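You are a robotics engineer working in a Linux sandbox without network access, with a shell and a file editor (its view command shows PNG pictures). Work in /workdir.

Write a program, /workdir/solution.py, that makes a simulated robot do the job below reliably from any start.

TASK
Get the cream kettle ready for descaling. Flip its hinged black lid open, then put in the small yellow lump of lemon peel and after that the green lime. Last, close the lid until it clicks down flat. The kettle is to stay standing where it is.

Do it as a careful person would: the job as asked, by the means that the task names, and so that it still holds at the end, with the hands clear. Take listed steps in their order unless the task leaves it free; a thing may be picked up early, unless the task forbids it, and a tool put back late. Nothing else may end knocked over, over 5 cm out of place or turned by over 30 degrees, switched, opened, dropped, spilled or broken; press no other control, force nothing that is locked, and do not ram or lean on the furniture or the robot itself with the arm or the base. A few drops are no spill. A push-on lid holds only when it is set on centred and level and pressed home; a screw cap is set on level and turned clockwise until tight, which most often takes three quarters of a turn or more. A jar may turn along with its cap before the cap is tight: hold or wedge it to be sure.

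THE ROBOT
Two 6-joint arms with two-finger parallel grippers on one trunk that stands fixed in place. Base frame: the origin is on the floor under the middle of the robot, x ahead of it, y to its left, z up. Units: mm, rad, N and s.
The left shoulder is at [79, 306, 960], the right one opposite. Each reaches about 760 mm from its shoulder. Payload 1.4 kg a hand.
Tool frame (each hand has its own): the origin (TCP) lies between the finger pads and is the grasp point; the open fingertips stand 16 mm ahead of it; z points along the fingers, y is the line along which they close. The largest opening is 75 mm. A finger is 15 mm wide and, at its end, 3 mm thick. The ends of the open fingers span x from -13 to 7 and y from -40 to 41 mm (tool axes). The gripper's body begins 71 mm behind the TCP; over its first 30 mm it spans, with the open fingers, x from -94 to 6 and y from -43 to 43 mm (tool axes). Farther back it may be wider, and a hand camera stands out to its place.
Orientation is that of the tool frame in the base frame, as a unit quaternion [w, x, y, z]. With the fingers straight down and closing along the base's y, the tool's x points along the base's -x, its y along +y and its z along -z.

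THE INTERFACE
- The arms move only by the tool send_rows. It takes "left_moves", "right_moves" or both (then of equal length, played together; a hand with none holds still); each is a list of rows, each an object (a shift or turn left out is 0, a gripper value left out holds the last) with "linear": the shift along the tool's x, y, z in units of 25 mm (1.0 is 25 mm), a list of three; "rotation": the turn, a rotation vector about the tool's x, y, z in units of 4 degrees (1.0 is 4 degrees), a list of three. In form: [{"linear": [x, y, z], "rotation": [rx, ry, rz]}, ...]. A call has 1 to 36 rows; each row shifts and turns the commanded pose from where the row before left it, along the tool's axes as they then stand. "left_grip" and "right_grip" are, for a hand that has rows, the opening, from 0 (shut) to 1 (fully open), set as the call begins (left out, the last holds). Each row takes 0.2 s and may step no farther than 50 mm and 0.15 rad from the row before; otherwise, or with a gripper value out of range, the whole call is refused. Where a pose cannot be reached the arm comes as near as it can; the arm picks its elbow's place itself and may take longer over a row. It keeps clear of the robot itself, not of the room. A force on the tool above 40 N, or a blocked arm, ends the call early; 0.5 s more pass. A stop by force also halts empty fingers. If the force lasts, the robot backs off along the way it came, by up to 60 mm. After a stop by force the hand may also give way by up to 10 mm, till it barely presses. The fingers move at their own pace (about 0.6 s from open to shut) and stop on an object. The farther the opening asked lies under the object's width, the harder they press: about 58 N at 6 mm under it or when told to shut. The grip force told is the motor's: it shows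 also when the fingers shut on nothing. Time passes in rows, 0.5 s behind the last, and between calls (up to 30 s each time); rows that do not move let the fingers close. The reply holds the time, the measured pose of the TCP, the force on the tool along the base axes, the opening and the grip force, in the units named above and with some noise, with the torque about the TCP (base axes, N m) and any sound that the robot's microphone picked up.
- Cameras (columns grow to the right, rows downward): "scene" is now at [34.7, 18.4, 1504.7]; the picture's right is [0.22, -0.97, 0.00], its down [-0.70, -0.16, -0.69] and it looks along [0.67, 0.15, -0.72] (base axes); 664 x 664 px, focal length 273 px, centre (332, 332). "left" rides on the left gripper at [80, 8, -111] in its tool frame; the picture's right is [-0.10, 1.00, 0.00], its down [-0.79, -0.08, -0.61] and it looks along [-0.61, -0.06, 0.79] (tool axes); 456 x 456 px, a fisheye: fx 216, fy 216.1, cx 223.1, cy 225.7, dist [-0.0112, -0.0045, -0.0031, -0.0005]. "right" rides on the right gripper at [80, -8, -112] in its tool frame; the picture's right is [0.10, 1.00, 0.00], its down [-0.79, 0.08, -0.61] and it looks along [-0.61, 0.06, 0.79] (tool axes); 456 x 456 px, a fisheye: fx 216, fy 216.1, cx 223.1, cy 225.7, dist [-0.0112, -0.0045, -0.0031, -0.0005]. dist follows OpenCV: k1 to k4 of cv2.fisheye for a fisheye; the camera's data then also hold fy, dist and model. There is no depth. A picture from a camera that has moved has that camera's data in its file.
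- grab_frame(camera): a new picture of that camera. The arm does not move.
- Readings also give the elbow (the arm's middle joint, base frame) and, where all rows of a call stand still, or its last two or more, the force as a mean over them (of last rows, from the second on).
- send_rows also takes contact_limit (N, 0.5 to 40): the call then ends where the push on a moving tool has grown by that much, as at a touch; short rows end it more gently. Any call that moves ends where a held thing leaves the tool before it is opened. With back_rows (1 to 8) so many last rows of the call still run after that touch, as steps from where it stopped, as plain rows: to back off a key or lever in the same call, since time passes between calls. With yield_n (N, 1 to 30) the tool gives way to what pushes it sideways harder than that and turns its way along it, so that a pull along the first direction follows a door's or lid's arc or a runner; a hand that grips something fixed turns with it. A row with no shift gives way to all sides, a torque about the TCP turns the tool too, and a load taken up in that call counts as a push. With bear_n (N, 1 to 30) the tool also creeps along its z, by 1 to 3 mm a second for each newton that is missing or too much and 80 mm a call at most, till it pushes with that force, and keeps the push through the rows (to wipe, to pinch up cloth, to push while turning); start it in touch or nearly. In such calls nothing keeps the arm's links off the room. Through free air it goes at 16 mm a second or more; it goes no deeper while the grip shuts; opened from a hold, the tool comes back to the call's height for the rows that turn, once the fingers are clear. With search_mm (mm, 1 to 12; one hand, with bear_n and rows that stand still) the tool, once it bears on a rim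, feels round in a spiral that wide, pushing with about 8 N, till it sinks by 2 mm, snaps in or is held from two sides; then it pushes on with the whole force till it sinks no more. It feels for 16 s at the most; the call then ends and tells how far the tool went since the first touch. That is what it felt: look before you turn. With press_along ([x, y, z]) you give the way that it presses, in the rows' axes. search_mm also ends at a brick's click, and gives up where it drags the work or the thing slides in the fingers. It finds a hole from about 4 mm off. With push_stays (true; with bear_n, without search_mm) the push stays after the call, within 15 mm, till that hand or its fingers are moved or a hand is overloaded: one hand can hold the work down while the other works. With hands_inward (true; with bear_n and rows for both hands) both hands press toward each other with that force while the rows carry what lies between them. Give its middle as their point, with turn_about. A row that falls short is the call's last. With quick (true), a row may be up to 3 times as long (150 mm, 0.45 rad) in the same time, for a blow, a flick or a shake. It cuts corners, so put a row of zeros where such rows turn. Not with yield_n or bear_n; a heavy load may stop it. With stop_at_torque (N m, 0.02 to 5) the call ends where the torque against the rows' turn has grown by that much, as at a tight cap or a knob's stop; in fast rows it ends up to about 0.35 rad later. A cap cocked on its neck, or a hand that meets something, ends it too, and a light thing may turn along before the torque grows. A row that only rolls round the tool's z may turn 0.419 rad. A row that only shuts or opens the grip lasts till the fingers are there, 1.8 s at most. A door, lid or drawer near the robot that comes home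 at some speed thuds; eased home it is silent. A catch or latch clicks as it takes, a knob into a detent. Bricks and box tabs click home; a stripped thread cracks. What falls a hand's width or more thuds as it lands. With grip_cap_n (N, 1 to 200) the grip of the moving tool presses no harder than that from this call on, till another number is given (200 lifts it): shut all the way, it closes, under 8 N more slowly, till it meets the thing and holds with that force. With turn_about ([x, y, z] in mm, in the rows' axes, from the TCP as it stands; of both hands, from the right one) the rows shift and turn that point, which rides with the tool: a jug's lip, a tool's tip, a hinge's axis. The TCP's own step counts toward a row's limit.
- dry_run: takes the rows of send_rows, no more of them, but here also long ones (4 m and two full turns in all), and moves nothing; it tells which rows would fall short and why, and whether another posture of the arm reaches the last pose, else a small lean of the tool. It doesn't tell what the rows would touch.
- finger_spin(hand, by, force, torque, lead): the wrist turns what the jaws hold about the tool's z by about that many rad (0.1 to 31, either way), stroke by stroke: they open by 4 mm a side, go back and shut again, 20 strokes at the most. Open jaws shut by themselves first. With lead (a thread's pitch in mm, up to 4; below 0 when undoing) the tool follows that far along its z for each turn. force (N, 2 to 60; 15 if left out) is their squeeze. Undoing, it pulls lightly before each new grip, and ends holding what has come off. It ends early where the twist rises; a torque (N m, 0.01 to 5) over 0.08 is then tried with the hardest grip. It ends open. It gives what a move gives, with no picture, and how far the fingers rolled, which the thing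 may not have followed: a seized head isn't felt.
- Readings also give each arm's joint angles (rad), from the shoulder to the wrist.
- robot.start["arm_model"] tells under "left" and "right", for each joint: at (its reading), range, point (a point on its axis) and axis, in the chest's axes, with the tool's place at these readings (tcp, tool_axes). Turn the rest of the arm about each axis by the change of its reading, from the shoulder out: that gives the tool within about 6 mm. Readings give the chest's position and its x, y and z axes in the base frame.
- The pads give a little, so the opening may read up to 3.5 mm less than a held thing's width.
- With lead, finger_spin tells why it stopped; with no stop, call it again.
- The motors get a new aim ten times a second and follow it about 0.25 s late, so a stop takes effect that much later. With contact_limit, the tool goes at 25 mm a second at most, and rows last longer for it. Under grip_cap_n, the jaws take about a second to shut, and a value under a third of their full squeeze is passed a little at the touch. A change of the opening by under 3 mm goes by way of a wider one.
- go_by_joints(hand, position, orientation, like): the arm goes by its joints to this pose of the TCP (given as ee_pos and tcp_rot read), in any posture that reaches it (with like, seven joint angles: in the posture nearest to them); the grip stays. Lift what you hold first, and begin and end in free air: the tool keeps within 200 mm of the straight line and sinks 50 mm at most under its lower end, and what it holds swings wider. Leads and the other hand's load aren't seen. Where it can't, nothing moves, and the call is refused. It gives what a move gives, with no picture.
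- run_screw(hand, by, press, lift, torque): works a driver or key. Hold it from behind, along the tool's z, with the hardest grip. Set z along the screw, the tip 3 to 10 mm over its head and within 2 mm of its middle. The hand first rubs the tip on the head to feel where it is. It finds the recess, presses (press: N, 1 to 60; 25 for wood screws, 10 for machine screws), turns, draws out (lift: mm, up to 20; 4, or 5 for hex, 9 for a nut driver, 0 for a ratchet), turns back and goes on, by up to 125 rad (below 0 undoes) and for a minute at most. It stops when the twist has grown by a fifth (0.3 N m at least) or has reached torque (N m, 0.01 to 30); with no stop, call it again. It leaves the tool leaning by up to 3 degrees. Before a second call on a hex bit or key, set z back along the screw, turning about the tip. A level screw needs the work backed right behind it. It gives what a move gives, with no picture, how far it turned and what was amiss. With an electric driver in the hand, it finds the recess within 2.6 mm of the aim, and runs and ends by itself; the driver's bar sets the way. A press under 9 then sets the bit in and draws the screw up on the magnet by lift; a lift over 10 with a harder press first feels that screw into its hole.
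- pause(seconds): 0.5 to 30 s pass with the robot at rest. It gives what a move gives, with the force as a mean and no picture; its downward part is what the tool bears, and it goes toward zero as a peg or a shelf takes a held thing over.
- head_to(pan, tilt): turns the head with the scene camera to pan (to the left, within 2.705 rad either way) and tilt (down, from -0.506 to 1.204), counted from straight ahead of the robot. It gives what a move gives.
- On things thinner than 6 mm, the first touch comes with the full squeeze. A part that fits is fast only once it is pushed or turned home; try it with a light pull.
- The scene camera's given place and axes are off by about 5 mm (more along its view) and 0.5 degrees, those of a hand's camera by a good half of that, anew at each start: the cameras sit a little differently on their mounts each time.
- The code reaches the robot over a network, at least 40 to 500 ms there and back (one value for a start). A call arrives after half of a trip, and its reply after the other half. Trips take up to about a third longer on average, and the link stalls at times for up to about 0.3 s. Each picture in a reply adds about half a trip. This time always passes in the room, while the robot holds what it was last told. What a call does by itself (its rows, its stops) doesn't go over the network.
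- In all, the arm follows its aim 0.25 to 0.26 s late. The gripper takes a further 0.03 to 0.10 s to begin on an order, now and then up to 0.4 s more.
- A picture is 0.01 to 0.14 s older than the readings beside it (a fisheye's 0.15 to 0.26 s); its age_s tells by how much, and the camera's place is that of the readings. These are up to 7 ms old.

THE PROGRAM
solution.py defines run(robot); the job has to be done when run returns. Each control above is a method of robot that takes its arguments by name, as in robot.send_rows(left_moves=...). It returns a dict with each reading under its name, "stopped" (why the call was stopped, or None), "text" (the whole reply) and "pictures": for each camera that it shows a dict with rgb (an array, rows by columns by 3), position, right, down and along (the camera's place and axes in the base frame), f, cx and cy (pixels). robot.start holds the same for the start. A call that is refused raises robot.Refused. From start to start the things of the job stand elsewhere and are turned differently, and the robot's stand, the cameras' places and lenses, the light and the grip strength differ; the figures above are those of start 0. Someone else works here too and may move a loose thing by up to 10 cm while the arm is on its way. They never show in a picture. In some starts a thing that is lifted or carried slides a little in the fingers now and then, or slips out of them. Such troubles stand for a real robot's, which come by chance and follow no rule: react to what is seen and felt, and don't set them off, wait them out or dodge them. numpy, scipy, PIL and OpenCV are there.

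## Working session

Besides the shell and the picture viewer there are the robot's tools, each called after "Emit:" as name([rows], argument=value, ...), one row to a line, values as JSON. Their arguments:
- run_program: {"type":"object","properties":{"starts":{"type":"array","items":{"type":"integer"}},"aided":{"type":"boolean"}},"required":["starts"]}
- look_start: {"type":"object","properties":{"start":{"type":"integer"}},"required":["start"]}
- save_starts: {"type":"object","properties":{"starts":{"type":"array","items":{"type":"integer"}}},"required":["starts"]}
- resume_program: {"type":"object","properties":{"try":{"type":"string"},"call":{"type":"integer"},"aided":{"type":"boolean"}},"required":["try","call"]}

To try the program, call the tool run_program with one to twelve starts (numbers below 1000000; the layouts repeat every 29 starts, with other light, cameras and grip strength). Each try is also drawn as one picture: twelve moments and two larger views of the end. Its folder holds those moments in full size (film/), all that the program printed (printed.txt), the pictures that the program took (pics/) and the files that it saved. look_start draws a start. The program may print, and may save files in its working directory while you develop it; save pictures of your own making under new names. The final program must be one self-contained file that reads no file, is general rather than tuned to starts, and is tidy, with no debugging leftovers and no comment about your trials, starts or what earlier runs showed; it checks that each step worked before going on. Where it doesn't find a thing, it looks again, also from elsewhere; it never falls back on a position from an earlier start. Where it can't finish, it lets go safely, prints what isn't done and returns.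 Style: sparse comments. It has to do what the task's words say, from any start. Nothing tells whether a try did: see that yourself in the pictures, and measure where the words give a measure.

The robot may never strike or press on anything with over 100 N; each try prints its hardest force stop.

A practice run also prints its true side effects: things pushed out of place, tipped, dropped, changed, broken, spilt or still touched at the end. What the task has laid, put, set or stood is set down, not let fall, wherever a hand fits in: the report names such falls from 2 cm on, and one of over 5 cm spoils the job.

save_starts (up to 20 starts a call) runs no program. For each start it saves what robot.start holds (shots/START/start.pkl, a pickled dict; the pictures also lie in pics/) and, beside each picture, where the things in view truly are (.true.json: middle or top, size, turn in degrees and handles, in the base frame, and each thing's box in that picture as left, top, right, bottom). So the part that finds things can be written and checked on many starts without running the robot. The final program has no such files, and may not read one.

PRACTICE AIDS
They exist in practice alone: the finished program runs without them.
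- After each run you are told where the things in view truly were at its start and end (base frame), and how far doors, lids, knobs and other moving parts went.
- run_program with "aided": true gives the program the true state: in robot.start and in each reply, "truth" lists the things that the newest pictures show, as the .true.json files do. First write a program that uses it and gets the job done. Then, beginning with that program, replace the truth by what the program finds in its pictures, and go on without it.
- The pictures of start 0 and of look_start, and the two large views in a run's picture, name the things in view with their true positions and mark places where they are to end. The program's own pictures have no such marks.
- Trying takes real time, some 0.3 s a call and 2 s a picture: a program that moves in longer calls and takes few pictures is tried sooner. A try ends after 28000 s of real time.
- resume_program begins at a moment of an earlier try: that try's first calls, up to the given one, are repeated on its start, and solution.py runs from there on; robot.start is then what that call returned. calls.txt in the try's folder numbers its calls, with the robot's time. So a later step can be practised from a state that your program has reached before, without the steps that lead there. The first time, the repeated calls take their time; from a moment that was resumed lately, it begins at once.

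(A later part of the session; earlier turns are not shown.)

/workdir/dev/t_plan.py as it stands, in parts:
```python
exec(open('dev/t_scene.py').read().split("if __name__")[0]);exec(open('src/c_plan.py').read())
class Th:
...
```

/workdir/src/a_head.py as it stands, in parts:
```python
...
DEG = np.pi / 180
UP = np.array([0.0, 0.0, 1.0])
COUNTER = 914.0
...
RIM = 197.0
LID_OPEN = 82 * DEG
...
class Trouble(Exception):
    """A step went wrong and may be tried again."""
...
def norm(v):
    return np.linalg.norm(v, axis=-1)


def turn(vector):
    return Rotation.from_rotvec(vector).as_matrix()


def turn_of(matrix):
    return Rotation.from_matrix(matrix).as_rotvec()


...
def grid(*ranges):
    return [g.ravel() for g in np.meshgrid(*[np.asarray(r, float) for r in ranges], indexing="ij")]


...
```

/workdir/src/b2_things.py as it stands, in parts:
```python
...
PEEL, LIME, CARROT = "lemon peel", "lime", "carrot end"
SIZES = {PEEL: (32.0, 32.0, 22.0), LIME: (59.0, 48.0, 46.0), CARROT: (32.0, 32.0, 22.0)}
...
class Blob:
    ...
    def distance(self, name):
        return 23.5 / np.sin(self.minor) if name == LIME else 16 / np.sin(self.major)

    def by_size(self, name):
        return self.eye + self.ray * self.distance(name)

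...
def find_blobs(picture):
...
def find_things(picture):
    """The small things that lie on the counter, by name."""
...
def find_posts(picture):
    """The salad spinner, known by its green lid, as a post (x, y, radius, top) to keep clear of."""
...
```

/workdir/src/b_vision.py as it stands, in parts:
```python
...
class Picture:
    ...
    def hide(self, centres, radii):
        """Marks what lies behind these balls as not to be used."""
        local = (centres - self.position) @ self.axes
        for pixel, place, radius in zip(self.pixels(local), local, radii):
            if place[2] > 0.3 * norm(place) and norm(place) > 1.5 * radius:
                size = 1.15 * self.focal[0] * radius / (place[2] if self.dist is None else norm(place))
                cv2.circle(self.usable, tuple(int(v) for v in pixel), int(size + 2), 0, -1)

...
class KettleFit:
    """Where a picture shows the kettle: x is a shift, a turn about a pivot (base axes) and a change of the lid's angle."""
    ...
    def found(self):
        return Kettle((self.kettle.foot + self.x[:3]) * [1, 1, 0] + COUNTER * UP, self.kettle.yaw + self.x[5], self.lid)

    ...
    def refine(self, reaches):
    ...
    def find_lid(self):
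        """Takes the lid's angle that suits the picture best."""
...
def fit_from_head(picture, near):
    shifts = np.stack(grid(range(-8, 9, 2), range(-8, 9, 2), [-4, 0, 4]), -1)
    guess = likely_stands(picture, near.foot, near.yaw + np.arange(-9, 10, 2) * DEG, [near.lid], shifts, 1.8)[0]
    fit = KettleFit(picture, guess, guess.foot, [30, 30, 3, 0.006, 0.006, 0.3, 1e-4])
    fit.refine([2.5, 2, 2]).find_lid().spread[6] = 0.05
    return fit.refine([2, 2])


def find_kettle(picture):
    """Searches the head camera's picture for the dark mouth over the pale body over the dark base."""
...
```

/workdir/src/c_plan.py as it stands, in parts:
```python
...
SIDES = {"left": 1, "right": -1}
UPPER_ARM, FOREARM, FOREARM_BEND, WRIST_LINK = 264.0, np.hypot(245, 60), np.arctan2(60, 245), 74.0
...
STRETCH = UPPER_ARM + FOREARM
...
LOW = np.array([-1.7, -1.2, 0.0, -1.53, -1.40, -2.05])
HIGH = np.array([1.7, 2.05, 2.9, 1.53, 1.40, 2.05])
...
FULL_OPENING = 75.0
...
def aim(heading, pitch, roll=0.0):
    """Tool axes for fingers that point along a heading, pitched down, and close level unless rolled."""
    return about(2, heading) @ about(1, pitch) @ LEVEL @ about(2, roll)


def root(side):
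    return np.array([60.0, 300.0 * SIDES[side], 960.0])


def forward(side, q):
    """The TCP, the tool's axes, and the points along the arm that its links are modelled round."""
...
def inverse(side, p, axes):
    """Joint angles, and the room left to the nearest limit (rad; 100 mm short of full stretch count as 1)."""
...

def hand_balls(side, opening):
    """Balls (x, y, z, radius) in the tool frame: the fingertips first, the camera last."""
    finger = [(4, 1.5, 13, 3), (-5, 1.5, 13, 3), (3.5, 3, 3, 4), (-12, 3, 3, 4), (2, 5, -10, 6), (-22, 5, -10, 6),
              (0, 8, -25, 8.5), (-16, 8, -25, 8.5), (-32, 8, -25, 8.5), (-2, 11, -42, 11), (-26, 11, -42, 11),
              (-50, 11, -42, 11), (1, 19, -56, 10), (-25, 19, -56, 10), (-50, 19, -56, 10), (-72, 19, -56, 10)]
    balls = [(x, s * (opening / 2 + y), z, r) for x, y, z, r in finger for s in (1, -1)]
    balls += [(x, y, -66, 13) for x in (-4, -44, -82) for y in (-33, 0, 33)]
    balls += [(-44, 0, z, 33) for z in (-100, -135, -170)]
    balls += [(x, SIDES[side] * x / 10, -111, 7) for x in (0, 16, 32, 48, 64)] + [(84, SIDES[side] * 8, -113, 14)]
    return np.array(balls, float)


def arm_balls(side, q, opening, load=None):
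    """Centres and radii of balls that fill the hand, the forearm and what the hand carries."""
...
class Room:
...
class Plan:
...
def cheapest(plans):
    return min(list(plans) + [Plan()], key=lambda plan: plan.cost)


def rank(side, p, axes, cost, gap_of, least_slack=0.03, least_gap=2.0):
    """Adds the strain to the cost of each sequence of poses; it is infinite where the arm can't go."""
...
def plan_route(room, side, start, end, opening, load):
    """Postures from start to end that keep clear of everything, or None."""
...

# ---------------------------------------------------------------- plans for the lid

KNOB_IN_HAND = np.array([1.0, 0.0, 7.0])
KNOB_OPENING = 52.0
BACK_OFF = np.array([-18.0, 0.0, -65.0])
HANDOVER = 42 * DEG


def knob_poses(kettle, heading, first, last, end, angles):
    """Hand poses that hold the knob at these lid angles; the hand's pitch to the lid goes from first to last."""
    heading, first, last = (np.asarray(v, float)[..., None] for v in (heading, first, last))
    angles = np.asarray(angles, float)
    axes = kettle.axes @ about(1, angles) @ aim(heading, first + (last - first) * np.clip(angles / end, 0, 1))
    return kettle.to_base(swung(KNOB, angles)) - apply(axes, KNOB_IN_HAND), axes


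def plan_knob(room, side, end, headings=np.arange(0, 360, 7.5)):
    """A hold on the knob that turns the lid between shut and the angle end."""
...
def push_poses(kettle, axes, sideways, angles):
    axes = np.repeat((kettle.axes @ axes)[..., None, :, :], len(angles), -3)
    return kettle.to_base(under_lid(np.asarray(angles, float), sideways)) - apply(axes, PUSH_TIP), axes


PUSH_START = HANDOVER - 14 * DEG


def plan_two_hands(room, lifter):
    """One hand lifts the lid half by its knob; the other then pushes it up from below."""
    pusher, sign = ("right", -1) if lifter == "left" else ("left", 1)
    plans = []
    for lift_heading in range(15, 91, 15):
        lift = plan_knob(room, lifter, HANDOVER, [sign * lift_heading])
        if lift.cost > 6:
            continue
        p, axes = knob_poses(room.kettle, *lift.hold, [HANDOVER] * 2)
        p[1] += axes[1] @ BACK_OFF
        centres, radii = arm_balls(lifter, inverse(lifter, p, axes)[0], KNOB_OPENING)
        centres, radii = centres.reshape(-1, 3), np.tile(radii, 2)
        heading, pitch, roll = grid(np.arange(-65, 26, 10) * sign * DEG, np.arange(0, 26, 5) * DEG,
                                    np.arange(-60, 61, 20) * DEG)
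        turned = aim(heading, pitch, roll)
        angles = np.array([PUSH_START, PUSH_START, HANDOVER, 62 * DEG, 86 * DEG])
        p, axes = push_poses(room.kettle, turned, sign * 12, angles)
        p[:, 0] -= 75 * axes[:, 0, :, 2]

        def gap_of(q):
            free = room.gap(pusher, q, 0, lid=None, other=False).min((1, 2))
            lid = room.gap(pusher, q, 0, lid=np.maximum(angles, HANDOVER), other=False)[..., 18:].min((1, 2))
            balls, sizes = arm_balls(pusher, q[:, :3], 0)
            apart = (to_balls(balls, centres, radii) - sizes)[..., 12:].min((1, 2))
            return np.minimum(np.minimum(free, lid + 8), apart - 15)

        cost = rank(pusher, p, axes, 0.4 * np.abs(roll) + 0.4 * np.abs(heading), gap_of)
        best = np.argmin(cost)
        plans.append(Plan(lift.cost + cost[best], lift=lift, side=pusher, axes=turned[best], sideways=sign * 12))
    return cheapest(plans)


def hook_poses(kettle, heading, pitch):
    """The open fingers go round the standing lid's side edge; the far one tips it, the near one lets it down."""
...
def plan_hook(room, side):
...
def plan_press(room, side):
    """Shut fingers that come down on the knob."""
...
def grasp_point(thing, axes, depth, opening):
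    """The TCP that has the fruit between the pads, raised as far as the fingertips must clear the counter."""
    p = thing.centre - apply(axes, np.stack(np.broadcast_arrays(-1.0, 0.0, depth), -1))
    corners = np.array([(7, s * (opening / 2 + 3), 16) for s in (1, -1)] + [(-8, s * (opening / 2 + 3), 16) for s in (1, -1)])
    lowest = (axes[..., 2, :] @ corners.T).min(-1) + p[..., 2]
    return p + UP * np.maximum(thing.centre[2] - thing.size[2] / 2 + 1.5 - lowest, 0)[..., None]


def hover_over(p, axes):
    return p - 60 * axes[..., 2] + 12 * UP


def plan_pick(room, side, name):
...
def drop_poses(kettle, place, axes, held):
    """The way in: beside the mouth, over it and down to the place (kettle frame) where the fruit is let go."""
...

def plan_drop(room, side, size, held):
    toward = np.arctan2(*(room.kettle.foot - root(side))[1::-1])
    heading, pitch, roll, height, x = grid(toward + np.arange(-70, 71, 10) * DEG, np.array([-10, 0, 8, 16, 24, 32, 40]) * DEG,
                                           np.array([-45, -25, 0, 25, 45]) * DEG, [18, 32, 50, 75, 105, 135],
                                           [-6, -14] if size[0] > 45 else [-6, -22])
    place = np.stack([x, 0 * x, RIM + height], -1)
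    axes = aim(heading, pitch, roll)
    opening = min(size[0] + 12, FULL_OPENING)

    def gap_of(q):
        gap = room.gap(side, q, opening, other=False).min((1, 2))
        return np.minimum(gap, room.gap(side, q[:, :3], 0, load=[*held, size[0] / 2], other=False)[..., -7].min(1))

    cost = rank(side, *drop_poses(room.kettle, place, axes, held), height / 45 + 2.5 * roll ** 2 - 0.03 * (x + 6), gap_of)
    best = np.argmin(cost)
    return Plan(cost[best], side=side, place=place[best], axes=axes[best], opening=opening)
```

```bash
cd /workdir; cat > src/d_arm.py <<'EOF'
# ---------------------------------------------------------------- moving an arm

PARKED = np.array([0.7, -0.1, 1.6, 1.1, 0.0, 0.0])
REST = {"linear": [0.0, 0.0, 0.0]}


def moved(p, axes, change):
    return p + change[:3], turn(change[3:]) @ axes


class Arm:
    """Takes true poses, and allows for the error of its readings and for its lag behind the command."""

    def __init__(self, robot, side, room):
        self.robot, self.side, self.room = robot, side, room
        self.error, self.lag = np.zeros(6), np.zeros(6)
        self.load, self.parked, self.heard = None, False, ""
        self.read(robot.start)
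        self.command = self.reading

    def read(self, reply):
        w, x, y, z = reply[f"{self.side}_tcp_rot"]
        self.reading = np.array(reply[f"{self.side}_ee_pos"], float), Rotation.from_quat([x, y, z, w]).as_matrix()
        self.width = reply[f"{self.side}_grip_width"]
        self.heard += str(reply.get("heard") or "")

    @property
    def pose(self):
        return moved(*self.reading, self.error)

    def balls(self):
        return arm_balls(self.side, inverse(self.side, *self.pose)[0], self.width, self.load)

    def look(self):
        picture = Picture(self.robot.grab_frame(camera=self.side)["pictures"][self.side])
        picture.hide(*arm_balls(self.side, inverse(self.side, *self.reading)[0], self.width, self.load))
        for other in self.room.arms.values():
            if other is not self:
                centres, radii = other.balls()
                picture.hide(self.reading[0] + (centres - self.pose[0]) @ turn(self.error[3:]), radii + 3)
        return picture

    def play(self, way, step=15.0, rests=1, **options):
        """Commands these poses one after the other."""
        way = list(way)
        while True:
            rows = []
            while way and len(rows) < 36 - rests:
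                p, axes = self.command
                shift, swing = axes.T @ (way[0][0] - p), turn_of(axes.T @ way[0][1])
                count = max(np.ceil(norm(shift) / step), np.ceil(norm(swing) / 0.14), 1)
                self.command = way.pop(0) if count == 1 else (p + axes @ shift / count, axes @ turn(swing / count))
                rows.append({"linear": (shift / count / 25).tolist(), "rotation": (swing / count / (4 * DEG)).tolist()})
            reply = self.robot.send_rows(**{f"{self.side}_moves": rows + [REST] * (0 if way else rests)}, **options)
            self.read(reply)
            if reply["stopped"] or any("out of reach" in key for key in reply):
                self.command, self.lag = self.reading, np.zeros(6)
            if reply["stopped"]:
                raise Trouble(f"the {self.side} arm was stopped: {reply['stopped']}")
            if not way:
                return

    def grip(self, opening, force=25.0):
        self.play([], rests=2, grip_cap_n=force, **{f"{self.side}_grip": opening / FULL_OPENING})

    def follow(self, p, axes, step=15.0, **options):
        """Goes through one or more poses in straight lines. At a joint's limit it gives up on correcting the turn."""
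        p = np.reshape(p, (-1, 3))
        axes = np.broadcast_to(axes, (len(p), 3, 3))
        change = self.lag - self.error
        for share in (1, 0.7, 0.35, 0):
            places, turned = moved(p, axes, change * [1, 1, 1, share, share, share])
            if inverse(self.side, places, turned)[1].min() > 0.02:
                break
        self.parked = False
        self.play(zip(*within_reach(self.side, places, turned)), step, **options)

    def correct(self, p, axes, gain=1.0):
        """Counts what the hand is short of this pose to its lag; returns the distance."""
        at, facing = self.pose
        miss = np.concatenate([p - at, turn_of(axes @ facing.T)])
        lag = self.lag + gain * miss
        self.lag = np.concatenate([lag[:3] * min(1, 25 / (norm(lag[:3]) + 1e-9)), lag[3:].clip(-0.08, 0.08)])
        return norm(miss[:3])

    def settle(self, p, axes, within=1.5, tries=3, step=15.0):
        self.follow(p, axes, step)
        for _ in range(tries):
            if norm(p - self.pose[0]) < within:
                break
            self.correct(p, axes)
            self.follow(p, axes, step)

    def travel(self, p, axes, opening=None):
        """Goes a long way, round whatever is in the room."""
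        options = {} if opening is None else {f"{self.side}_grip": opening / FULL_OPENING}
        start, end = inverse(self.side, *self.pose)[0], inverse(self.side, p, axes)[0]
        corners = plan_route(self.room, self.side, start, end, max(self.width, opening or 0), self.load)
        if corners is None:
            raise Trouble(f"there is no clear way for the {self.side} arm")
        q = np.concatenate([np.linspace(a, b, 60, endpoint=False) for a, b in zip(corners, corners[1:])] + [[end]])
        places, turned, _ = forward(self.side, q)
        swings = Rotation.from_matrix(np.swapaxes(turned[:-1], 1, 2) @ turned[1:]).magnitude()
        rows = np.concatenate([[0], np.cumsum(np.maximum(norm(np.diff(places, axis=0)) / 36, swings / 0.12))])
        share = np.linspace(0, 1, int(1.3 * rows[-1]) + 3)[1:]
        eased = (share - 0.3 * np.sin(2 * np.pi * share) / (2 * np.pi)) * rows[-1]
        places, turned, _ = forward(self.side, np.stack([np.interp(eased, rows, joint) for joint in q.T], -1))
        self.error, self.lag, self.parked = np.zeros(6), np.zeros(6), False
        self.play(zip(*within_reach(self.side, places, turned)), 48.0, **options)

    def park(self):
        if not self.parked:
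            self.travel(*forward(self.side, PARKED * [SIDES[self.side], 1, 1, 1, 1, 1])[:2])
            self.parked = True


EOF
cat > src/e_job.py <<'EOF'
# ---------------------------------------------------------------- the job

STAYS_OPEN = 74 * DEG
FLAT = 3 * DEG


class Job:
    def __init__(self, robot):
        self.robot, self.room = robot, Room()
        self.arms = self.room.arms
        self.arms.update({side: Arm(robot, side, self.room) for side in SIDES})
        self.inside = set()
        self.over_mouth = set()
        self.taken_from = self.knob_hold = None

    # Looking

    def survey(self):
        """Parks the hands and sees from the head where things are."""
        for arm in self.arms.values():
            arm.park()
        for pan, tilt in ((None, None), (0.35, 0.75), (-0.35, 0.75), (0.0, 1.0)):
            if pan is not None:
                self.robot.head_to(pan=pan, tilt=tilt)
            picture = Picture(self.robot.grab_frame(camera="scene")["pictures"]["scene"])
            fit = self.room.kettle and fit_from_head(picture, self.room.kettle)
            if not fit or fit.quality < 0.68:
                fit = max([find_kettle(picture), fit or None][:1 + bool(fit)], key=lambda each: each.quality)
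            dbg_fit("survey", fit)  #DEV
            if fit.quality > 0.55:
                self.room.kettle, self.room.things = fit.found(), find_things(picture)
                self.room.posts = find_posts(picture) or self.room.posts
                dbg_room(self.room)  #DEV
                return
        raise Trouble("the kettle is not to be seen")

    def sight_kettle(self, arm, first=False, lid_spread=1e-4):
        """Learns from a hand's camera how that hand truly stands to the kettle."""
        picture = arm.look()
        x = [*(-turn(-arm.error[3:]) @ arm.error[:3]), *-arm.error[3:], 0]
        spread = [10, 10, 10, 0.06, 0.06, 0.06, lid_spread]
        fits = [KettleFit(picture, self.room.kettle, arm.reading[0], spread, x).refine([5, 4, 3, 2])]
        if first or fits[0].quality < 0.6:
            fits.append(KettleFit(picture, self.room.kettle, arm.reading[0], spread, x).swing(11 * DEG, 3.5).refine([6, 5, 4, 3, 2]))
        fit = max(fits, key=lambda each: each.quality)
        dbg_fit("sight " + arm.side, fit)  #DEV
        if fit.quality < 0.4 or norm(fit.x[:3]) > 40:
            raise Trouble("the hand's camera doesn't show the kettle where it was")
        arm.error = np.concatenate([-turn(-fit.x[3:6]) @ fit.x[:3], -fit.x[3:6]])
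        return fit

    def sight_fruit(self, arm, name, within):
        """The same, for a fruit on the counter."""
        picture, thing = arm.look(), self.room.things[name]
        expected = thing.centre - arm.error[:3]
        blobs = [(blob.doubt(name, blob.eye + blob.ray * norm(expected - blob.eye)), blob) for blob in find_blobs(picture)
                 if norm(blob.by_size(name) - expected) < within]
        doubt, blob = min(blobs, key=lambda each: each[0], default=(np.inf, None))
        dbg("sight fruit", name, doubt, blob and thing.centre - blob.by_size(name), blob and (blob.major / blob.minor, blob.on_light, blob.green_to_red, blob.vividness))  #DEV
        if doubt > 14:
            raise Trouble(f"the {name} is not where it was")
        arm.error[:3] = thing.centre - blob.by_size(name)

    def sight_load(self, arm, name, picture):
        """Checks that the hand still has the fruit, and notes where in the fingers."""
        p, axes = arm.reading
        expected = p + axes @ arm.load[:3]
        seen = [blob.eye + blob.ray * norm(expected - blob.eye) for blob in find_blobs(picture)
                if norm(blob.by_size(name) - expected) < 40]
        if seen:
            arm.load[:3] = axes.T @ (min(seen, key=lambda centre: norm(centre - expected)) - p)
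        dbg("load", len(seen), arm.load, arm.width)  #DEV
        self.feel_load(arm, name)

    def feel_load(self, arm, name):
        if arm.width < 0.55 * SIZES[name][2]:
            arm.load = None
            raise Trouble(f"the hand doesn't have the {name}")

    def look_round(self, name):
        """Looks for a fruit with the hands' cameras, from both sides of the kettle. True if it is found."""
        for side, (p, axes) in [(side, view) for side in SIDES for view in plan_views(self.room, side)]:
            arm = self.arms[side]
            for other in self.arms.values():
                if other is not arm:
                    other.park()
            arm.travel(p, axes)
            try:
                picture = self.sight_kettle(arm, first=True).picture
            except Trouble:
                picture = arm.look()
            picture.position, picture.axes = (arm.pose[0] + turn(arm.error[3:]) @ (picture.position - arm.reading[0]),
                                              turn(arm.error[3:]) @ picture.axes)
            seen = find_things(picture)
            if name in seen:
                self.room.things[name] = seen[name]
                arm.park()
                return True
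        return False

    # The lid

    def take_knob(self, arm, hold):
        kettle = self.room.kettle
        loose = 0.06 if kettle.lid > FLAT else 1e-4
        for first, back in ((True, 1.0), (False, 0.35)):
            p, axes = (v[0] for v in knob_poses(kettle, *hold, [kettle.lid]))
            if first:
                arm.travel(p + axes @ BACK_OFF, axes, KNOB_OPENING)
            else:
                arm.settle(p + back * axes @ BACK_OFF, axes, within=4, tries=1)
            kettle.lid = self.sight_kettle(arm, first, loose).lid
        arm.settle(*(v[0] for v in knob_poses(kettle, *hold, [kettle.lid])), step=8)
        dbg_look(arm, "at knob")  #DEV
        arm.grip(0, 15)
        if not 15 < arm.width < 30:
            raise Trouble("the fingers missed the knob")
        self.knob_hold = arm, hold

    def swing_lid(self, goal):
        """Turns the lid by the knob in a few stretches, between which the hand's lag is taken up."""
        (arm, hold), kettle = self.knob_hold, self.room.kettle
        for end in np.linspace(kettle.lid, goal, int(abs(goal - kettle.lid) / (22 * DEG)) + 2)[1:]:
            p, axes = knob_poses(kettle, *hold, np.linspace(kettle.lid, end, int(abs(end - kettle.lid) / (3 * DEG)) + 2)[1:])
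            arm.follow(p, axes, rests=0)
            kettle.lid = end
            if arm.width < 8:
                raise Trouble("the knob slipped out of the fingers")
            dbg("swing", end / DEG, p[-1] - arm.pose[0])  #DEV
            arm.correct(p[-1], axes[-1], 0.8)
        arm.settle(p[-1], axes[-1], within=2.5, tries=1)

    def leave_knob(self):
        arm, self.knob_hold = self.knob_hold[0], None
        arm.grip(KNOB_OPENING)
        p, axes = arm.pose
        arm.follow(p + axes @ BACK_OFF, axes)
        return arm

    def open_with_two_hands(self, plan):
        kettle, pusher = self.room.kettle, self.arms[plan.side]
        handover = plan.lift.hold[3]
        self.take_knob(self.arms[plan.lift.side], plan.lift.hold)
        self.swing_lid(handover)
        p, axes = push_poses(kettle, plan.axes, plan.sideways, [handover - PUSH_GAP, handover - 3 * DEG])
        ahead = axes[0, :, 2]
        pusher.travel(p[0] - 75 * ahead, axes[0], 0)
        self.sight_kettle(pusher, True, 0.06)
        pusher.settle(p[0] - 40 * ahead, axes[0], within=3, tries=1)
        self.sight_kettle(pusher, False, 0.06)
        pusher.settle(p[0], axes[0], within=3, tries=1, step=8)
        pusher.follow(p[1], axes[1], 5)
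        dbg_look(pusher, "under lid")  #DEV
        self.leave_knob().park()
        kettle.lid = handover
        for goal in (84 * DEG, 89 * DEG, 94 * DEG):
            p, axes = push_poses(kettle, plan.axes, plan.sideways, np.linspace(kettle.lid, goal, 12))
            pusher.follow(p, axes, 6)
            pusher.settle(p[-1], axes[-1], within=2.5, tries=1, step=6)
            p, axes = push_poses(kettle, plan.axes, plan.sideways, [60 * DEG])
            pusher.follow(p, axes, 8, rests=3)
            kettle.lid = LID_OPEN
            if self.lid_seen_by(pusher) > STAYS_OPEN:
                break
            kettle.lid = 60 * DEG
        pusher.follow(p[0] - 75 * ahead, axes[0])

    def lid_seen_by(self, arm):
        picture = arm.look()
        x = [*(-turn(-arm.error[3:]) @ arm.error[:3]), *-arm.error[3:], 0]
        fit = KettleFit(picture, self.room.kettle, arm.reading[0], [10, 10, 10, 0.06, 0.06, 0.06, 0.1], x)
        fit.refine([5, 4]).find_lid().refine([4, 3, 2])
        dbg_fit("lid by " + arm.side, fit)  #DEV
        return fit.lid

    def open_lid(self):
        if self.room.kettle.lid > STAYS_OPEN:
            return
        self.room.kettle.lid = 0.0
        plan = cheapest(plan_knob(self.room, side, LID_OPEN) for side in SIDES)
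        pair = cheapest(plan_two_hands(self.room, side) for side in SIDES) if plan.cost > 3 else Plan()
        dbg("open", vars(plan), vars(pair))  #DEV
        if pair.cost + 1 < plan.cost:
            self.open_with_two_hands(pair)
        elif plan.cost < np.inf:
            self.take_knob(self.arms[plan.side], plan.hold)
            self.swing_lid(LID_OPEN)
            self.leave_knob()
        else:
            raise Trouble("no hand can swing the lid")
        self.survey()
        if self.room.kettle.lid < STAYS_OPEN:
            raise Trouble("the lid didn't stay open")

    def close_by_hook(self, plan):
        arm, kettle = self.arms[plan.side], self.room.kettle
        p, axes = hook_poses(kettle, *plan.hook)
        arm.travel(p[0], axes[0], FULL_OPENING)
        kettle.lid = self.sight_kettle(arm, True, 0.06).lid
        p, axes = hook_poses(kettle, *plan.hook)
        arm.settle((p[0] + p[1]) / 2, axes[0], within=3, tries=1)
        kettle.lid = self.sight_kettle(arm, False, 0.06).lid
        p, axes = hook_poses(kettle, *plan.hook)
        arm.settle(p[1], axes[1], within=2, tries=2, step=8)
        dbg_look(arm, "hook")  #DEV
        arm.follow(p[2:], axes[2:], 5, rests=3)
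        kettle.lid = 0.0
        return arm

    def press_lid(self):
        plan = cheapest(plan_press(self.room, side) for side in SIDES)
        if plan.cost == np.inf:
            raise Trouble("no hand can press the lid")
        arm = self.arms[plan.side]
        for other in self.arms.values():
            if other is not arm:
                other.park()
        arm.travel(plan.p[0], plan.axes, 10)
        self.sight_kettle(arm, True, 0.05)
        arm.settle(plan.p[0] - 20 * UP, plan.axes)
        arm.follow(plan.p[1] - 6 * UP, plan.axes, 4, contact_limit=18)
        arm.follow(plan.p[0], plan.axes)
        return arm

    def close_lid(self):
        for arm in self.arms.values():
            arm.heard = ""
        if self.room.kettle.lid > 45 * DEG:
            plan = cheapest(plan_knob(self.room, side, LID_OPEN) for side in SIDES)
            hook = cheapest(plan_hook(self.room, side) for side in SIDES) if plan.cost > 3 else Plan()
            dbg("close", vars(plan), vars(hook))  #DEV
            if hook.cost + 1 < plan.cost:
                arm = self.close_by_hook(hook)
            elif plan.cost < np.inf:
                self.take_knob(self.arms[plan.side], plan.hold)
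                self.swing_lid(0.0)
                for beyond in (-2 * DEG, -4 * DEG):
                    if "click" not in self.knob_hold[0].heard:
                        self.swing_lid(beyond)
                self.room.kettle.lid = 0.0
                arm = self.leave_knob()
            else:
                raise Trouble("no hand can swing the lid")
        else:
            arm = self.press_lid()
        lid = self.lid_seen_by(arm)
        if lid > FLAT * (2 if "click" in arm.heard else 1):
            raise Trouble("the lid isn't down flat")
        self.survey()
        if self.room.kettle.lid > 15 * DEG:
            raise Trouble("the lid isn't shut")

    # The fruit

    def pick(self, name, plan):
        arm, thing = self.arms[plan.side], self.room.things[name]
        p = grasp_point(thing, plan.axes, plan.depth, plan.opening)
        hover = hover_over(p, plan.axes)
        arm.travel(hover, plan.axes, plan.opening)
        self.sight_fruit(arm, name, 50)
        arm.settle(p + 0.45 * (hover - p), plan.axes, within=3, tries=1)
        self.sight_fruit(arm, name, 25)
        arm.settle(p + 0.15 * (hover - p), plan.axes, tries=2, step=8)
        arm.follow(p, plan.axes, 5)
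        self.sight_fruit(arm, name, 25)
        dbg("at fruit", p - arm.pose[0], plan.axes.T @ (p - arm.pose[0]))  #DEV
        if norm(p - arm.pose[0]) > 3:
            arm.settle(p, plan.axes, within=2.5, tries=1, step=5)
        arm.grip(0)
        if not 0.8 * thing.size[2] < arm.width < thing.size[0] + 5:
            raise Trouble(f"the fingers missed the {name}")
        held = arm.pose[1].T @ (thing.centre - arm.pose[0]) * [1, 0, 1]
        arm.load, self.taken_from = np.append(held, thing.size[0] / 2), self.room.things.pop(name)
        arm.follow(np.array([p + 15 * UP, hover]), plan.axes, 10)
        self.sight_load(arm, name, arm.look())
        return arm

    def set_down(self, arm, thing):
        """Lays the fruit that the arm holds on the counter, where thing is."""
        self.room.things[thing.name] = thing
        plan = plan_pick(self.room, arm.side, thing.name)
        del self.room.things[thing.name]
        if plan.cost == np.inf:
            raise Trouble(f"there is no place to lay the {thing.name}")
        p = thing.centre - plan.axes @ arm.load[:3]
        error = arm.error * [0, 0, 1, 0, 0, 0]
        arm.travel(hover_over(p, plan.axes), plan.axes)
        arm.error = error
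        arm.settle(p + 12 * UP, plan.axes, within=3, tries=1)
        arm.follow(p - 2 * UP, plan.axes, 4)
        arm.grip(plan.opening)
        arm.load = None
        arm.follow(hover_over(p, plan.axes), plan.axes, 10)

    def fetch(self, name):
        """Returns an arm that holds the fruit and can bring it to the kettle, or None if the fruit is nowhere."""
        for _ in range(7):
            if name not in self.room.things and not self.look_round(name):
                return None
            picks = [plan_pick(self.room, side, name) for side in SIDES]
            drops = [plan_drop(self.room, side, SIZES[name], np.array([0.0, 0.0, 4.0])) for side in SIDES]
            dbg("fetch", name, [p.cost for p in picks], [d.cost for d in drops])  #DEV
            pick, drop = min(zip(picks, drops), key=lambda pair: pair[0].cost + pair[1].cost)
            if pick.cost + drop.cost < np.inf:
                dbg_plan(pick)  #DEV
                return self.pick(name, pick)
            pick = cheapest(picks)
            if pick.cost < np.inf:
                spot = plan_relay(self.room, name)
                self.set_down(self.pick(name, pick), spot)
            else:
                self.drag(name)
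            self.survey()
        raise Trouble(f"the {name} is out of reach")

    def drag(self, name):
        raise Trouble(f"the {name} is out of reach")

    def drop(self, arm, name):
        kettle = self.room.kettle
        plan = plan_drop(self.room, arm.side, SIZES[name], arm.load[:3])
        if plan.cost == np.inf:
            self.set_down(arm, self.taken_from)
            raise Trouble(f"the {arm.side} hand can't bring the {name} to the kettle")
        dbg_plan(plan)  #DEV
        way, axes = drop_poses(kettle, plan.place, plan.axes, arm.load[:3])
        arm.travel(way[0], plan.axes)
        self.sight_load(arm, name, self.sight_kettle(arm, True, 0.03).picture)
        arm.settle(way[1], plan.axes, within=4, tries=1)
        self.sight_load(arm, name, self.sight_kettle(arm, False, 0.03).picture)
        way, axes = drop_poses(kettle, plan.place, plan.axes, arm.load[:3])
        self.over_mouth.add(name)
        arm.follow(way[2:], axes[2:], 12)
        arm.settle(way[3], plan.axes, within=3, tries=2)
        dbg_look(arm, "release")  #DEV
        self.feel_load(arm, name)
        arm.grip(plan.opening)
        arm.load = None
        arm.play([], rests=2)
        arm.follow(way[2::-1], axes[2::-1])

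    def put_in(self, name):
        self.open_lid()
        arm = next((arm for arm in self.arms.values() if arm.load is not None), None) or self.fetch(name)
        if arm is not None:
            self.drop(arm, name)
            self.survey()
        if name in self.room.things or name not in self.over_mouth:
            self.over_mouth.discard(name)
            raise Trouble(f"the {name} is not in the kettle")

    # Going on after trouble

    def raise_hands(self):
        self.robot.head_to(pan=0.0, tilt=0.82)
        for arm in self.arms.values():
            p, axes = arm.pose
            if p[2] < COUNTER + 60:
                arm.follow([p[0], p[1], COUNTER + 70], axes, 30, rests=0)
        self.survey()

    def recover(self):
        """Lets go of the lid, backs the hands away from what they are at, and looks again."""
        if self.knob_hold:
            if self.knob_hold[0].width > 8 and 0 < self.room.kettle.lid < STAYS_OPEN:
                self.swing_lid(0.0)
            self.leave_knob()
        for arm in self.arms.values():
            if not arm.parked:
                if arm.load is not None and arm.width < 12:
                    arm.load = None
                if arm.load is None and 3 < arm.width < KNOB_OPENING - 10:
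                    arm.grip(KNOB_OPENING)
                arm.follow(*plan_escape(self.room, arm.side, *arm.pose, arm.width, arm.load))
        self.survey()

    def attempt(self, step, tries=6):
        for count in range(tries):
            try:
                if count:
                    self.recover()
                step()
                return True
            except (Trouble, self.robot.Refused) as trouble:
                print(f"{trouble}")
        return False

    def let_go(self):
        self.recover()
        for arm in self.arms.values():
            if arm.load is not None:
                self.set_down(arm, self.taken_from)
                arm.park()


def run(robot):
    job = Job(robot)
    steps = {"find the kettle": job.raise_hands, "open the lid": job.open_lid,
             "put in the lemon peel": lambda: job.put_in(PEEL), "put in the lime": lambda: job.put_in(LIME),
             "close the lid": job.close_lid}
    for done, step in enumerate(steps.values()):
        if not job.attempt(step):
            job.attempt(job.let_go, 2)
            print("Not done: " + ", ".join(list(steps)[done:]) + ".")
            return
    print("Done: the lemon peel and the lime are in the kettle, and its lid is shut.")
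EOF
python3 - <<'EOF'
c=open('/workdir/src/c_plan.py').read()
c=c.replace('''def hand_balls(side, opening):''','''def within_reach(side, p, axes):
    """The same poses, but for those that the arm can't take: they become the nearest in its joints."""
    q, slack = inverse(side, p, axes)
    straightest = FOREARM_BEND + np.arccos(((STRETCH - 2) ** 2 - UPPER_ARM ** 2 - FOREARM ** 2) / (2 * UPPER_ARM * FOREARM))
    q += np.maximum(straightest - q[..., 2:3], 0) * [0, -0.49, 1, -0.51, 0, 0]
    places, turned, _ = forward(side, q.clip(LOW + 0.01, HIGH - 0.01))
    return np.where((slack < 0.01)[:, None], places, p), np.where((slack < 0.01)[:, None, None], turned, axes)


def hand_balls(side, opening):''')
c=c.replace('''# ---------------------------------------------------------------- plans for the lid
''','''def plan_escape(room, side, p, axes, opening, load):
    """A short straight move, backward or upward, that takes the hand clear of what it is near."""
    ways = np.array([-70 * axes[:, 2] + 20 * UP, 60 * UP - 30 * axes[:, 2], -60 * axes[:, 2], 40 * UP, -35 * axes[:, 2], 0 * UP])
    places = p + ways[:, None] * np.array([0.25, 0.5, 0.75, 1])[:, None]
    q, slack = inverse(side, places, np.broadcast_to(axes, places.shape + (3,)))
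    gap = room.gap(side, q, opening, load).min(-1).clip(None, 30)
    return places[np.argmax(np.where(slack.min(1) > 0, gap.sum(1) + 3 * gap.min(1), -1e3 - norm(ways))), -1], axes


# ---------------------------------------------------------------- plans for the lid
''')
c=c.replace("HANDOVER = 42 * DEG\n","PUSH_GAP = 14 * DEG\n")
c=c.replace('''PUSH_START = HANDOVER - 14 * DEG


''','')
c=c.replace('''    for lift_heading in range(15, 91, 15):
        lift = plan_knob(room, lifter, HANDOVER, [sign * lift_heading])
        if lift.cost > 6:
            continue
        p, axes = knob_poses(room.kettle, *lift.hold, [HANDOVER] * 2)
''','''    for handover, lift_heading in itertools.product(np.array([42, 36, 30]) * DEG, range(15, 91, 15)):
        lift = plan_knob(room, lifter, handover, [sign * lift_heading])
        if lift.cost > 6:
            continue
        p, axes = knob_poses(room.kettle, *lift.hold, [handover] * 2)
''')
c=c.replace("np.array([PUSH_START, PUSH_START, HANDOVER, 62 * DEG, 86 * DEG])","np.array([handover - PUSH_GAP, handover - PUSH_GAP, handover, 62 * DEG, 86 * DEG])")
c=c.replace("np.maximum(angles, HANDOVER)","np.maximum(angles, handover)")
c=c.replace("Plan(lift.cost + cost[best], lift=lift","Plan(lift.cost + cost[best] + 4 * (42 * DEG - handover), lift=lift")
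a=c.index("def plan_drop")
c=c[:a]+'''def plan_drop(room, side, size, held):
    toward = np.arctan2(*(room.kettle.foot - root(side))[1::-1])
    heading, pitch, roll, height, spot = grid(toward + np.arange(-70, 71, 10) * DEG, np.array([-10, 0, 8, 16, 24, 32, 40]) * DEG,
                                              np.array([-65, -45, -25, 0, 25, 45, 65]) * DEG, [14, 28, 45, 70, 100, 135], range(5))
    spots = np.array([[-4, 0], [-14, 0], [-22, 0], [-17, 15], [-17, -15]], float)[spot.astype(int)]
    place = np.column_stack([spots, RIM + height])
    axes = aim(heading, pitch, roll)
    opening = min(size[0] + 12, FULL_OPENING)

    def gap_of(q):
        gap = room.gap(side, q, opening, other=False).min((1, 2))
        return np.minimum(gap, room.gap(side, q[:, :3], 0, load=[*held, size[0] / 2], other=False)[..., -7].min(1))

    cost = height / 45 + 2.5 * roll ** 2 + norm(spots) ** 2 * (1 + height / 50) * size[0] / 59 / 900
    cost = rank(side, *drop_poses(room.kettle, place, axes, held), cost, gap_of)
    best = np.argmin(cost)
    return Plan(cost[best], side=side, place=place[best], axes=axes[best], opening=opening)


def plan_views(room, side):
    """Poses from which a hand's camera sees the counter beside and behind the kettle."""
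    views = []
    for ahead, aside, heading in ((-60, 230, -15), (60, 210, -40)):
        x, y, z, pitch = grid([0, -40, -80, -120], [0, 50, 100], [110, 150, 190], np.array([35, 45, 55]) * DEG)
        p = room.kettle.foot + np.stack([ahead + x, (aside + y) * SIDES[side], z], -1)
        axes = aim(heading * DEG * SIDES[side], pitch)
        cost = rank(side, p[:, None], axes[:, None], (y - x - z) / 100 - pitch,
                    lambda q: room.gap(side, q, FULL_OPENING, other=False).min((1, 2)) - 25)
        if cost.min() < np.inf:
            views.append((p[np.argmin(cost)], axes[np.argmin(cost)]))
    return views


'''
open('/workdir/src/c_plan.py','w').write(c)
EOF
cat > dev/hook.py <<'EOF'


# ---- dev only
import pickle, time, traceback
np.set_printoptions(precision=1, suppress=True, linewidth=200)
_S = dict(truth={}, n=0, t=0, fits=[], calls=0)
def _f(x):
    if isinstance(x, (float, np.floating)): return f"{x:.2f}"
    if isinstance(x, dict): return "{" + " ".join(f"{k}={_f(v)}" for k, v in x.items()) + "}"
    if isinstance(x, (list, tuple)): return "(" + " ".join(map(_f, x)) + ")"
    if isinstance(x, np.ndarray) and x.shape == (3, 3): return _ang(x)
    if isinstance(x, Plan): return _f(vars(x))
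    return str(x)
def _ang(R):
    h = np.arctan2(R[1, 2], R[0, 2]); p = -np.arcsin(R[2, 2]); L = aim(h, p).T @ R
    return "hpr" + str(np.round(np.degrees([h, p, np.arctan2(L[1, 0], L[0, 0])])).astype(int).tolist())
def dbg(*a): print(f"[{_S['calls']} {_S['t']:.0f}s]", *map(_f, a))
def dbg_plan(p): dbg("plan", p)
def _truth():
    T = _S['truth']; o = ''
    if 'kettle' in T:
        k = T['kettle']; y = k['yaw'] * DEG
        o += f" TRUE foot {np.array(k['centre']) - [31 * np.cos(y), 31 * np.sin(y), 98]} yaw {k['yaw']:.0f}"
    if 'kettle lid' in T: o += f" lid {T['kettle lid']['now']}"
    return o
def dbg_fit(tag, fit):
    dbg(tag, f"q {fit.quality:.2f} lq {fit.lid_quality:.2f} shift {fit.x[:3]} turn {fit.x[3:6] / DEG} lid {fit.lid / DEG:.1f}" + _truth())
    if hasattr(fit, 'debug'):
        points, part, pixels, normals, miss, w = fit.debug
        im = cv2.resize(fit.picture.rgb[:, :, ::-1].astype(np.uint8), None, fx=2, fy=2)
        im[cv2.resize(fit.picture.usable, None, fx=2, fy=2) == 0, 0] = 120
        for p, m, ww in zip(pixels, miss, w):
            cv2.circle(im, tuple(int(v) for v in np.round(2 * p + .5)), 1, (0, 255, 0) if abs(m) < 1.3 and ww > .3 else (0, 0, 255), -1)
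        if fit.picture.dist is None:
            c = (2 * pixels.mean(0)).astype(int); im = im[max(c[1] - 250, 0):c[1] + 250, max(c[0] - 250, 0):c[0] + 250]
        else: im = im[::-1, ::-1]
        cv2.imwrite(f"fit_{_S['calls']:03d}.jpg", im)
    _S['fits'].append(dict(call=_S['calls'], tag=tag, kettle=(fit.kettle.foot, fit.kettle.yaw, fit.kettle.lid), pivot=fit.pivot, x=fit.x, spread=fit.spread,
                           data=_S['pic'], usable=np.packbits(fit.picture.usable), truth=dict(_S['truth']), quality=fit.quality))
def dbg_room(r):
    dbg("room", r.kettle.foot, f"yaw {r.kettle.yaw / DEG:.1f}", {n: (t.centre, _S['truth'].get(n, {}).get('centre')) for n, t in r.things.items()})
def dbg_look(arm, tag):
    if LOOKS: arm.robot.grab_frame(camera=arm.side); dbg(tag, _truth())
class _Spy:
    def __init__(s, r): s.r = r; s.start = r.start; s.Refused = r.Refused
    def __getattr__(s, name):
        def call(**k):
            o = getattr(s.r, name)(**k); _S['calls'] += 1; _S['t'] = o.get('time', _S['t'])
            if o.get('pictures'):
                _S['pic'] = list(o['pictures'].values())[0]
                for t in o.get('truth') or []: _S['truth'][t['name']] = t
            odd = [key for key in o if 'reach' in key]
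            if name == 'send_rows':
                side = 'left' if 'left_moves' in k else 'right'
                if VERBOSE or o['stopped'] or odd or o.get('heard') or side + '_grip' in k:
                    dbg('  ', side, len(k[side + '_moves']), 'rows', np.array(o[side + '_ee_pos']), 'F', np.array(o[side + '_force']), 'w', o[side + '_grip_width'], o.get('heard') or '', o['stopped'] or '', odd or '')
            return o
        return call
_run = run
def run(robot):
    t0 = time.process_time()
    try: _run(_Spy(robot))
    except Exception: print(traceback.format_exc())
    finally:
        pickle.dump(_S['fits'], open('fits.pkl', 'wb')); print('cpu', round(time.process_time() - t0), 'calls', _S['calls'], 'time', _S['t'])
EOF
cat > build.sh <<'EOF'
#!/bin/bash
# build.sh [final | VERBOSE LOOKS [extra.py]]
cd /workdir
python3 - "$@" <<'PY'
import sys,re
parts=[open('src/'+f).read().strip('\n') for f in ('a_head.py','b_vision.py','b2_things.py','c_plan.py','d_arm.py','e_job.py')]
s='\n\n\n'.join(parts)+'\n'
if sys.argv[1:2]==['final']:
    s=''.join(l for l in s.splitlines(True) if '#DEV' not in l)
else:
    a=sys.argv[1:]+['0','0']
    if len(sys.argv)>3: s+='\n'+open(sys.argv[3]).read()
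    s+=open('dev/hook.py').read()+f'VERBOSE={a[0]}\nLOOKS={a[1]}\n'
open('solution.py','w').write(s);compile(s,'solution.py','exec');print(len(s.splitlines()),'lines')
PY
EOF
chmod +x build.sh; ./build.sh 1 1; python3 -m pyflakes solution.py 2>&1 | head; sed -i "s/exec(open('src\/c_plan.py').read())/exec(open('src\/b2_things.py').read());exec(open('src\/c_plan.py').read())/" dev/t_plan.py; OMP_NUM_THREADS=1 python3 dev/t_plan.py 0 3 7 8 10 13 15 18 22 4
```

```text
1512 lines
python3.13: No module named pyflakes
0 yaw 90 knob 0.0 l [270  25  25] | 1.1 [42, 0] 54 drop 1.4 [11, 0, 0] h28 | 0.1 [62, 0] 75 drop 1.2 [72, 0, 0] h28 1s
3 yaw -94 knob 0.0 r [98 30 30] | 0.3 [62, 0] 54 drop 1.1 [-55, 8, 0] h28 | 0.2 [46, 0] 75 drop 3.3 [4, 16, 0] h135 3s
7 yaw -136 knob 0.2 l [98 15 15] | 0.7 [46, 0] 54 drop 1.2 [-64, 0, 0] h28 | 0.7 [42, 15] 75 drop 4.4 [-14, -10, 0] h135 3s
8 yaw -150 knob 0.2 l [112  15  15] | 0.3 [62, 0] 54 drop 1.8 [-63, 0, 0] h28 | 0.9 [42, 0] 75 drop 5.3 [32, -10, 0] h135 1s
10 yaw 167 knob 0.2 r [248  15  15] | 0.4 [50, 0] 54 drop 3.5 [-33, 0, 0] h135 | 4.7 [30, -25] 75 drop 3.7 [56, 0, 0] h135 2s
13 yaw -170 knob 0.1 l [112  20  20] | 0.6 [46, 0] 54 drop 3.2 [-47, 8, 0] h135 | 0.0 [62, 0] 75 drop 4.2 [66, -10, 0] h135 3s
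15 yaw -149 knob 1.3 l [112  10  10] | 0.4 [50, 0] 54 drop 1.9 [-64, -10, 0] h45 | 4.4 [30, -25] 75 drop 4.9 [2, -10, 0] h135 2s
18 yaw -150 knob 0.1 l [112  20  20] | inf  drop 3.1 [-54, -10, 0] h28 | inf  drop inf  2s
22 yaw -2 knob inf  two inf  hook 0.8 r [50.  3.] | 0.4 [50, 0] 54 drop 1.1 [-15, 0, 0] h45 | 2.3 [36, 25] 75 drop 1.1 [22, 8, 0] h28 1s
4 yaw 5 knob inf  two 2.6 l [-75  10   0] [5, 5, 60] hook 0.7 l [-50.  13.] | 0.6 [46, 0] 54 drop 1.1 [-4, 16, 0] h45 | 0.1 [50, 0] 75 drop 1.1 [25, 8, 0] h28 5s
```

Emit:
run_program(starts=[0], aided=true)

```text
start 0: the program ran to its end; ended at 86 s after 48 calls; force stops 0; side effects: none; picture: runs/014_start0/film.png
truly, at the start (base frame, mm): kettle lid middle [539.0, 141.0, 1113.0], turned to -0.0 degrees (shut 0.0, open 82.0); lemon peel middle [687.0, 300.0, 925.0], turned -94.0 degrees; kettle middle [540.0, 169.0, 1012.0], turned 90.0 degrees; lime middle [455.0, -43.0, 937.0], turned 169.0 degrees; carrot end middle [460.0, -142.0, 925.0], turned 0.0 degrees; kettle switch middle [637.0, 193.0, 936.0], turned to -0.0 degrees (shut 0.0, open 14.0); top snack drawer middle [585.0, 115.0, 746.0], slid to 0.0 (shut 0.0, open 475.0)
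truly, at the end (base frame, mm): kettle lid middle [539.0, 191.0, 1170.0], turned to 82.0 degrees (shut 0.0, open 82.0); lemon peel middle [840.0, 95.0, 925.0], turned -8.0 degrees; kettle middle [540.0, 169.0, 1012.0], turned 90.0 degrees; lime middle [455.0, -43.0, 937.0], turned 169.0 degrees; carrot end middle [460.0, -142.0, 925.0], turned 0.0 degrees
truly, parts that move: kettle lid turns from 0 (shut) to 82 (open) degrees: -0 at the start, -0 to 82 on the way, 82 at the end; kettle switch turns from 0 (shut) to 14 (open) degrees: -0 at the start, -0 to -0 on the way, 0 at the end; top snack drawer slides from 0 (shut) to 475 (open) mm: 0 at the start, 0 to 0 on the way, 0 at the end; top utensil drawer slides from 0 (shut) to 475 (open) mm: 0 at the start, 0 to 0 on the way, 0 at the end
 survey q 0.72 lq 0.49 shift [ 4.1 -0.  -2.4] turn [-0.   0.   1.5] lid 80.5 TRUE foot [540. 138. 914.] yaw 90 lid 82.0
[43 76s] room [540.4 145.7 914. ] yaw 92.4 {lemon peel=([829.1 103.5 925. ] (840.00 95.00 925.00)) lime=([447.5 -34.5 937. ] (455.00 -43.00 937.00)) carrot end=([ 450.3 -131.8  925. ] (460.00 -142.00 925.00))}
[43 76s] fetch lemon peel (inf inf) (1.46 1.17)
the lemon peel is out of reach
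[44 76s] survey q 0.71 lq 0.49 shift [ 3.9 -0.4 -2.1] turn [-0.1 -0.   3.2] lid 80.7 TRUE foot [540. 138. 914.] yaw 90 lid 82.0
[44 76s] room [540.3 145.3 914. ] yaw 92.6 {lemon peel=([829.2 103.5 925. ] (840.00 95.00 925.00)) lime=([447.4 -34.5 937. ] (455.00 -43.00 937.00)) carrot end=([ 450.3 -131.7  925. ] (460.00 -142.00 925.00))}
[44 76s] fetch lemon peel (inf inf) (1.46 1.17)
the lemon peel is out of reach
[45 76s] survey q 0.72 lq 0.49 shift [ 4.1  0.1 -2.2] turn [-0. -0.  3.] lid 80.7 TRUE foot [540. 138. 914.] yaw 90 lid 82.0
[45 76s] room [540.4 145.3 914. ] yaw 92.5 {lemon peel=([829.3 103.5 925. ] (840.00 95.00 925.00)) lime=([447.5 -34.5 937. ] (455.00 -43.00 937.00)) carrot end=([ 450.4 -131.7  925. ] (460.00 -142.00 925.00))}
[45 76s] fetch lemon peel (inf inf) (1.46 1.17)
the lemon peel is out of reach
[46 76s] survey q 0.71 lq 0.50 shift [ 4.   0.1 -2.2] turn [-0.1 -0.   3. ] lid 80.6 TRUE foot [540. 138. 914.] yaw 90 lid 82.0
[46 76s] room [540.4 145.4 914. ] yaw 92.5 {lemon peel=([829.2 103.5 925. ] (840.00 95.00 925.00)) lime=([447.5 -34.6 937. ] (455.00 -43.00 937.00)) carrot end=([ 450.3 -131.8  925. ] (460.00 -142.00 925.00))}
[46 76s] fetch lemon peel (inf inf) (1.46 1.17)
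the lemon peel is out of reach
[47 76s] survey q 0.71 lq 0.50 shift [ 4.   0.  -2.2] turn [-0.1 -0.   3. ] lid 80.7 TRUE foot [540. 138. 914.] yaw 90 lid 82.0
[47 76s] room [540.4 145.4 914. ] yaw 92.6 {lemon peel=([829.2 103.5 925. ] (840.00 95.00 925.00)) lime=([447.5 -34.5 937. ] (455.00 -43.00 937.00)) carrot end=([ 450.3 -131.9  925. ] (460.00 -142.00 925.00))}
[47 76s] fetch lemon peel (inf inf) (1.46 1.17)
the lemon peel is out of reach
[48 76s] survey q 0.71 lq 0.50 shift [ 4.  -0.  -2.2] turn [-0. -0.  3.] lid 80.6 TRUE foot [540. 138. 914.] yaw 90 lid 82.0
[48 76s] room [540.4 145.4 914. ] yaw 92.5 {lemon peel=([829.3 103.5 925. ] (840.00 95.00 925.00)) lime=([447.4 -34.5 937. ] (455.00 -43.00 937.00)) carrot end=([ 450.2 -131.8  925. ] (460.00 -142.00 925.00))}
Not done: put in the lemon peel, put in the lime, close the lid.
cpu 14 calls 48 time 76.5
```

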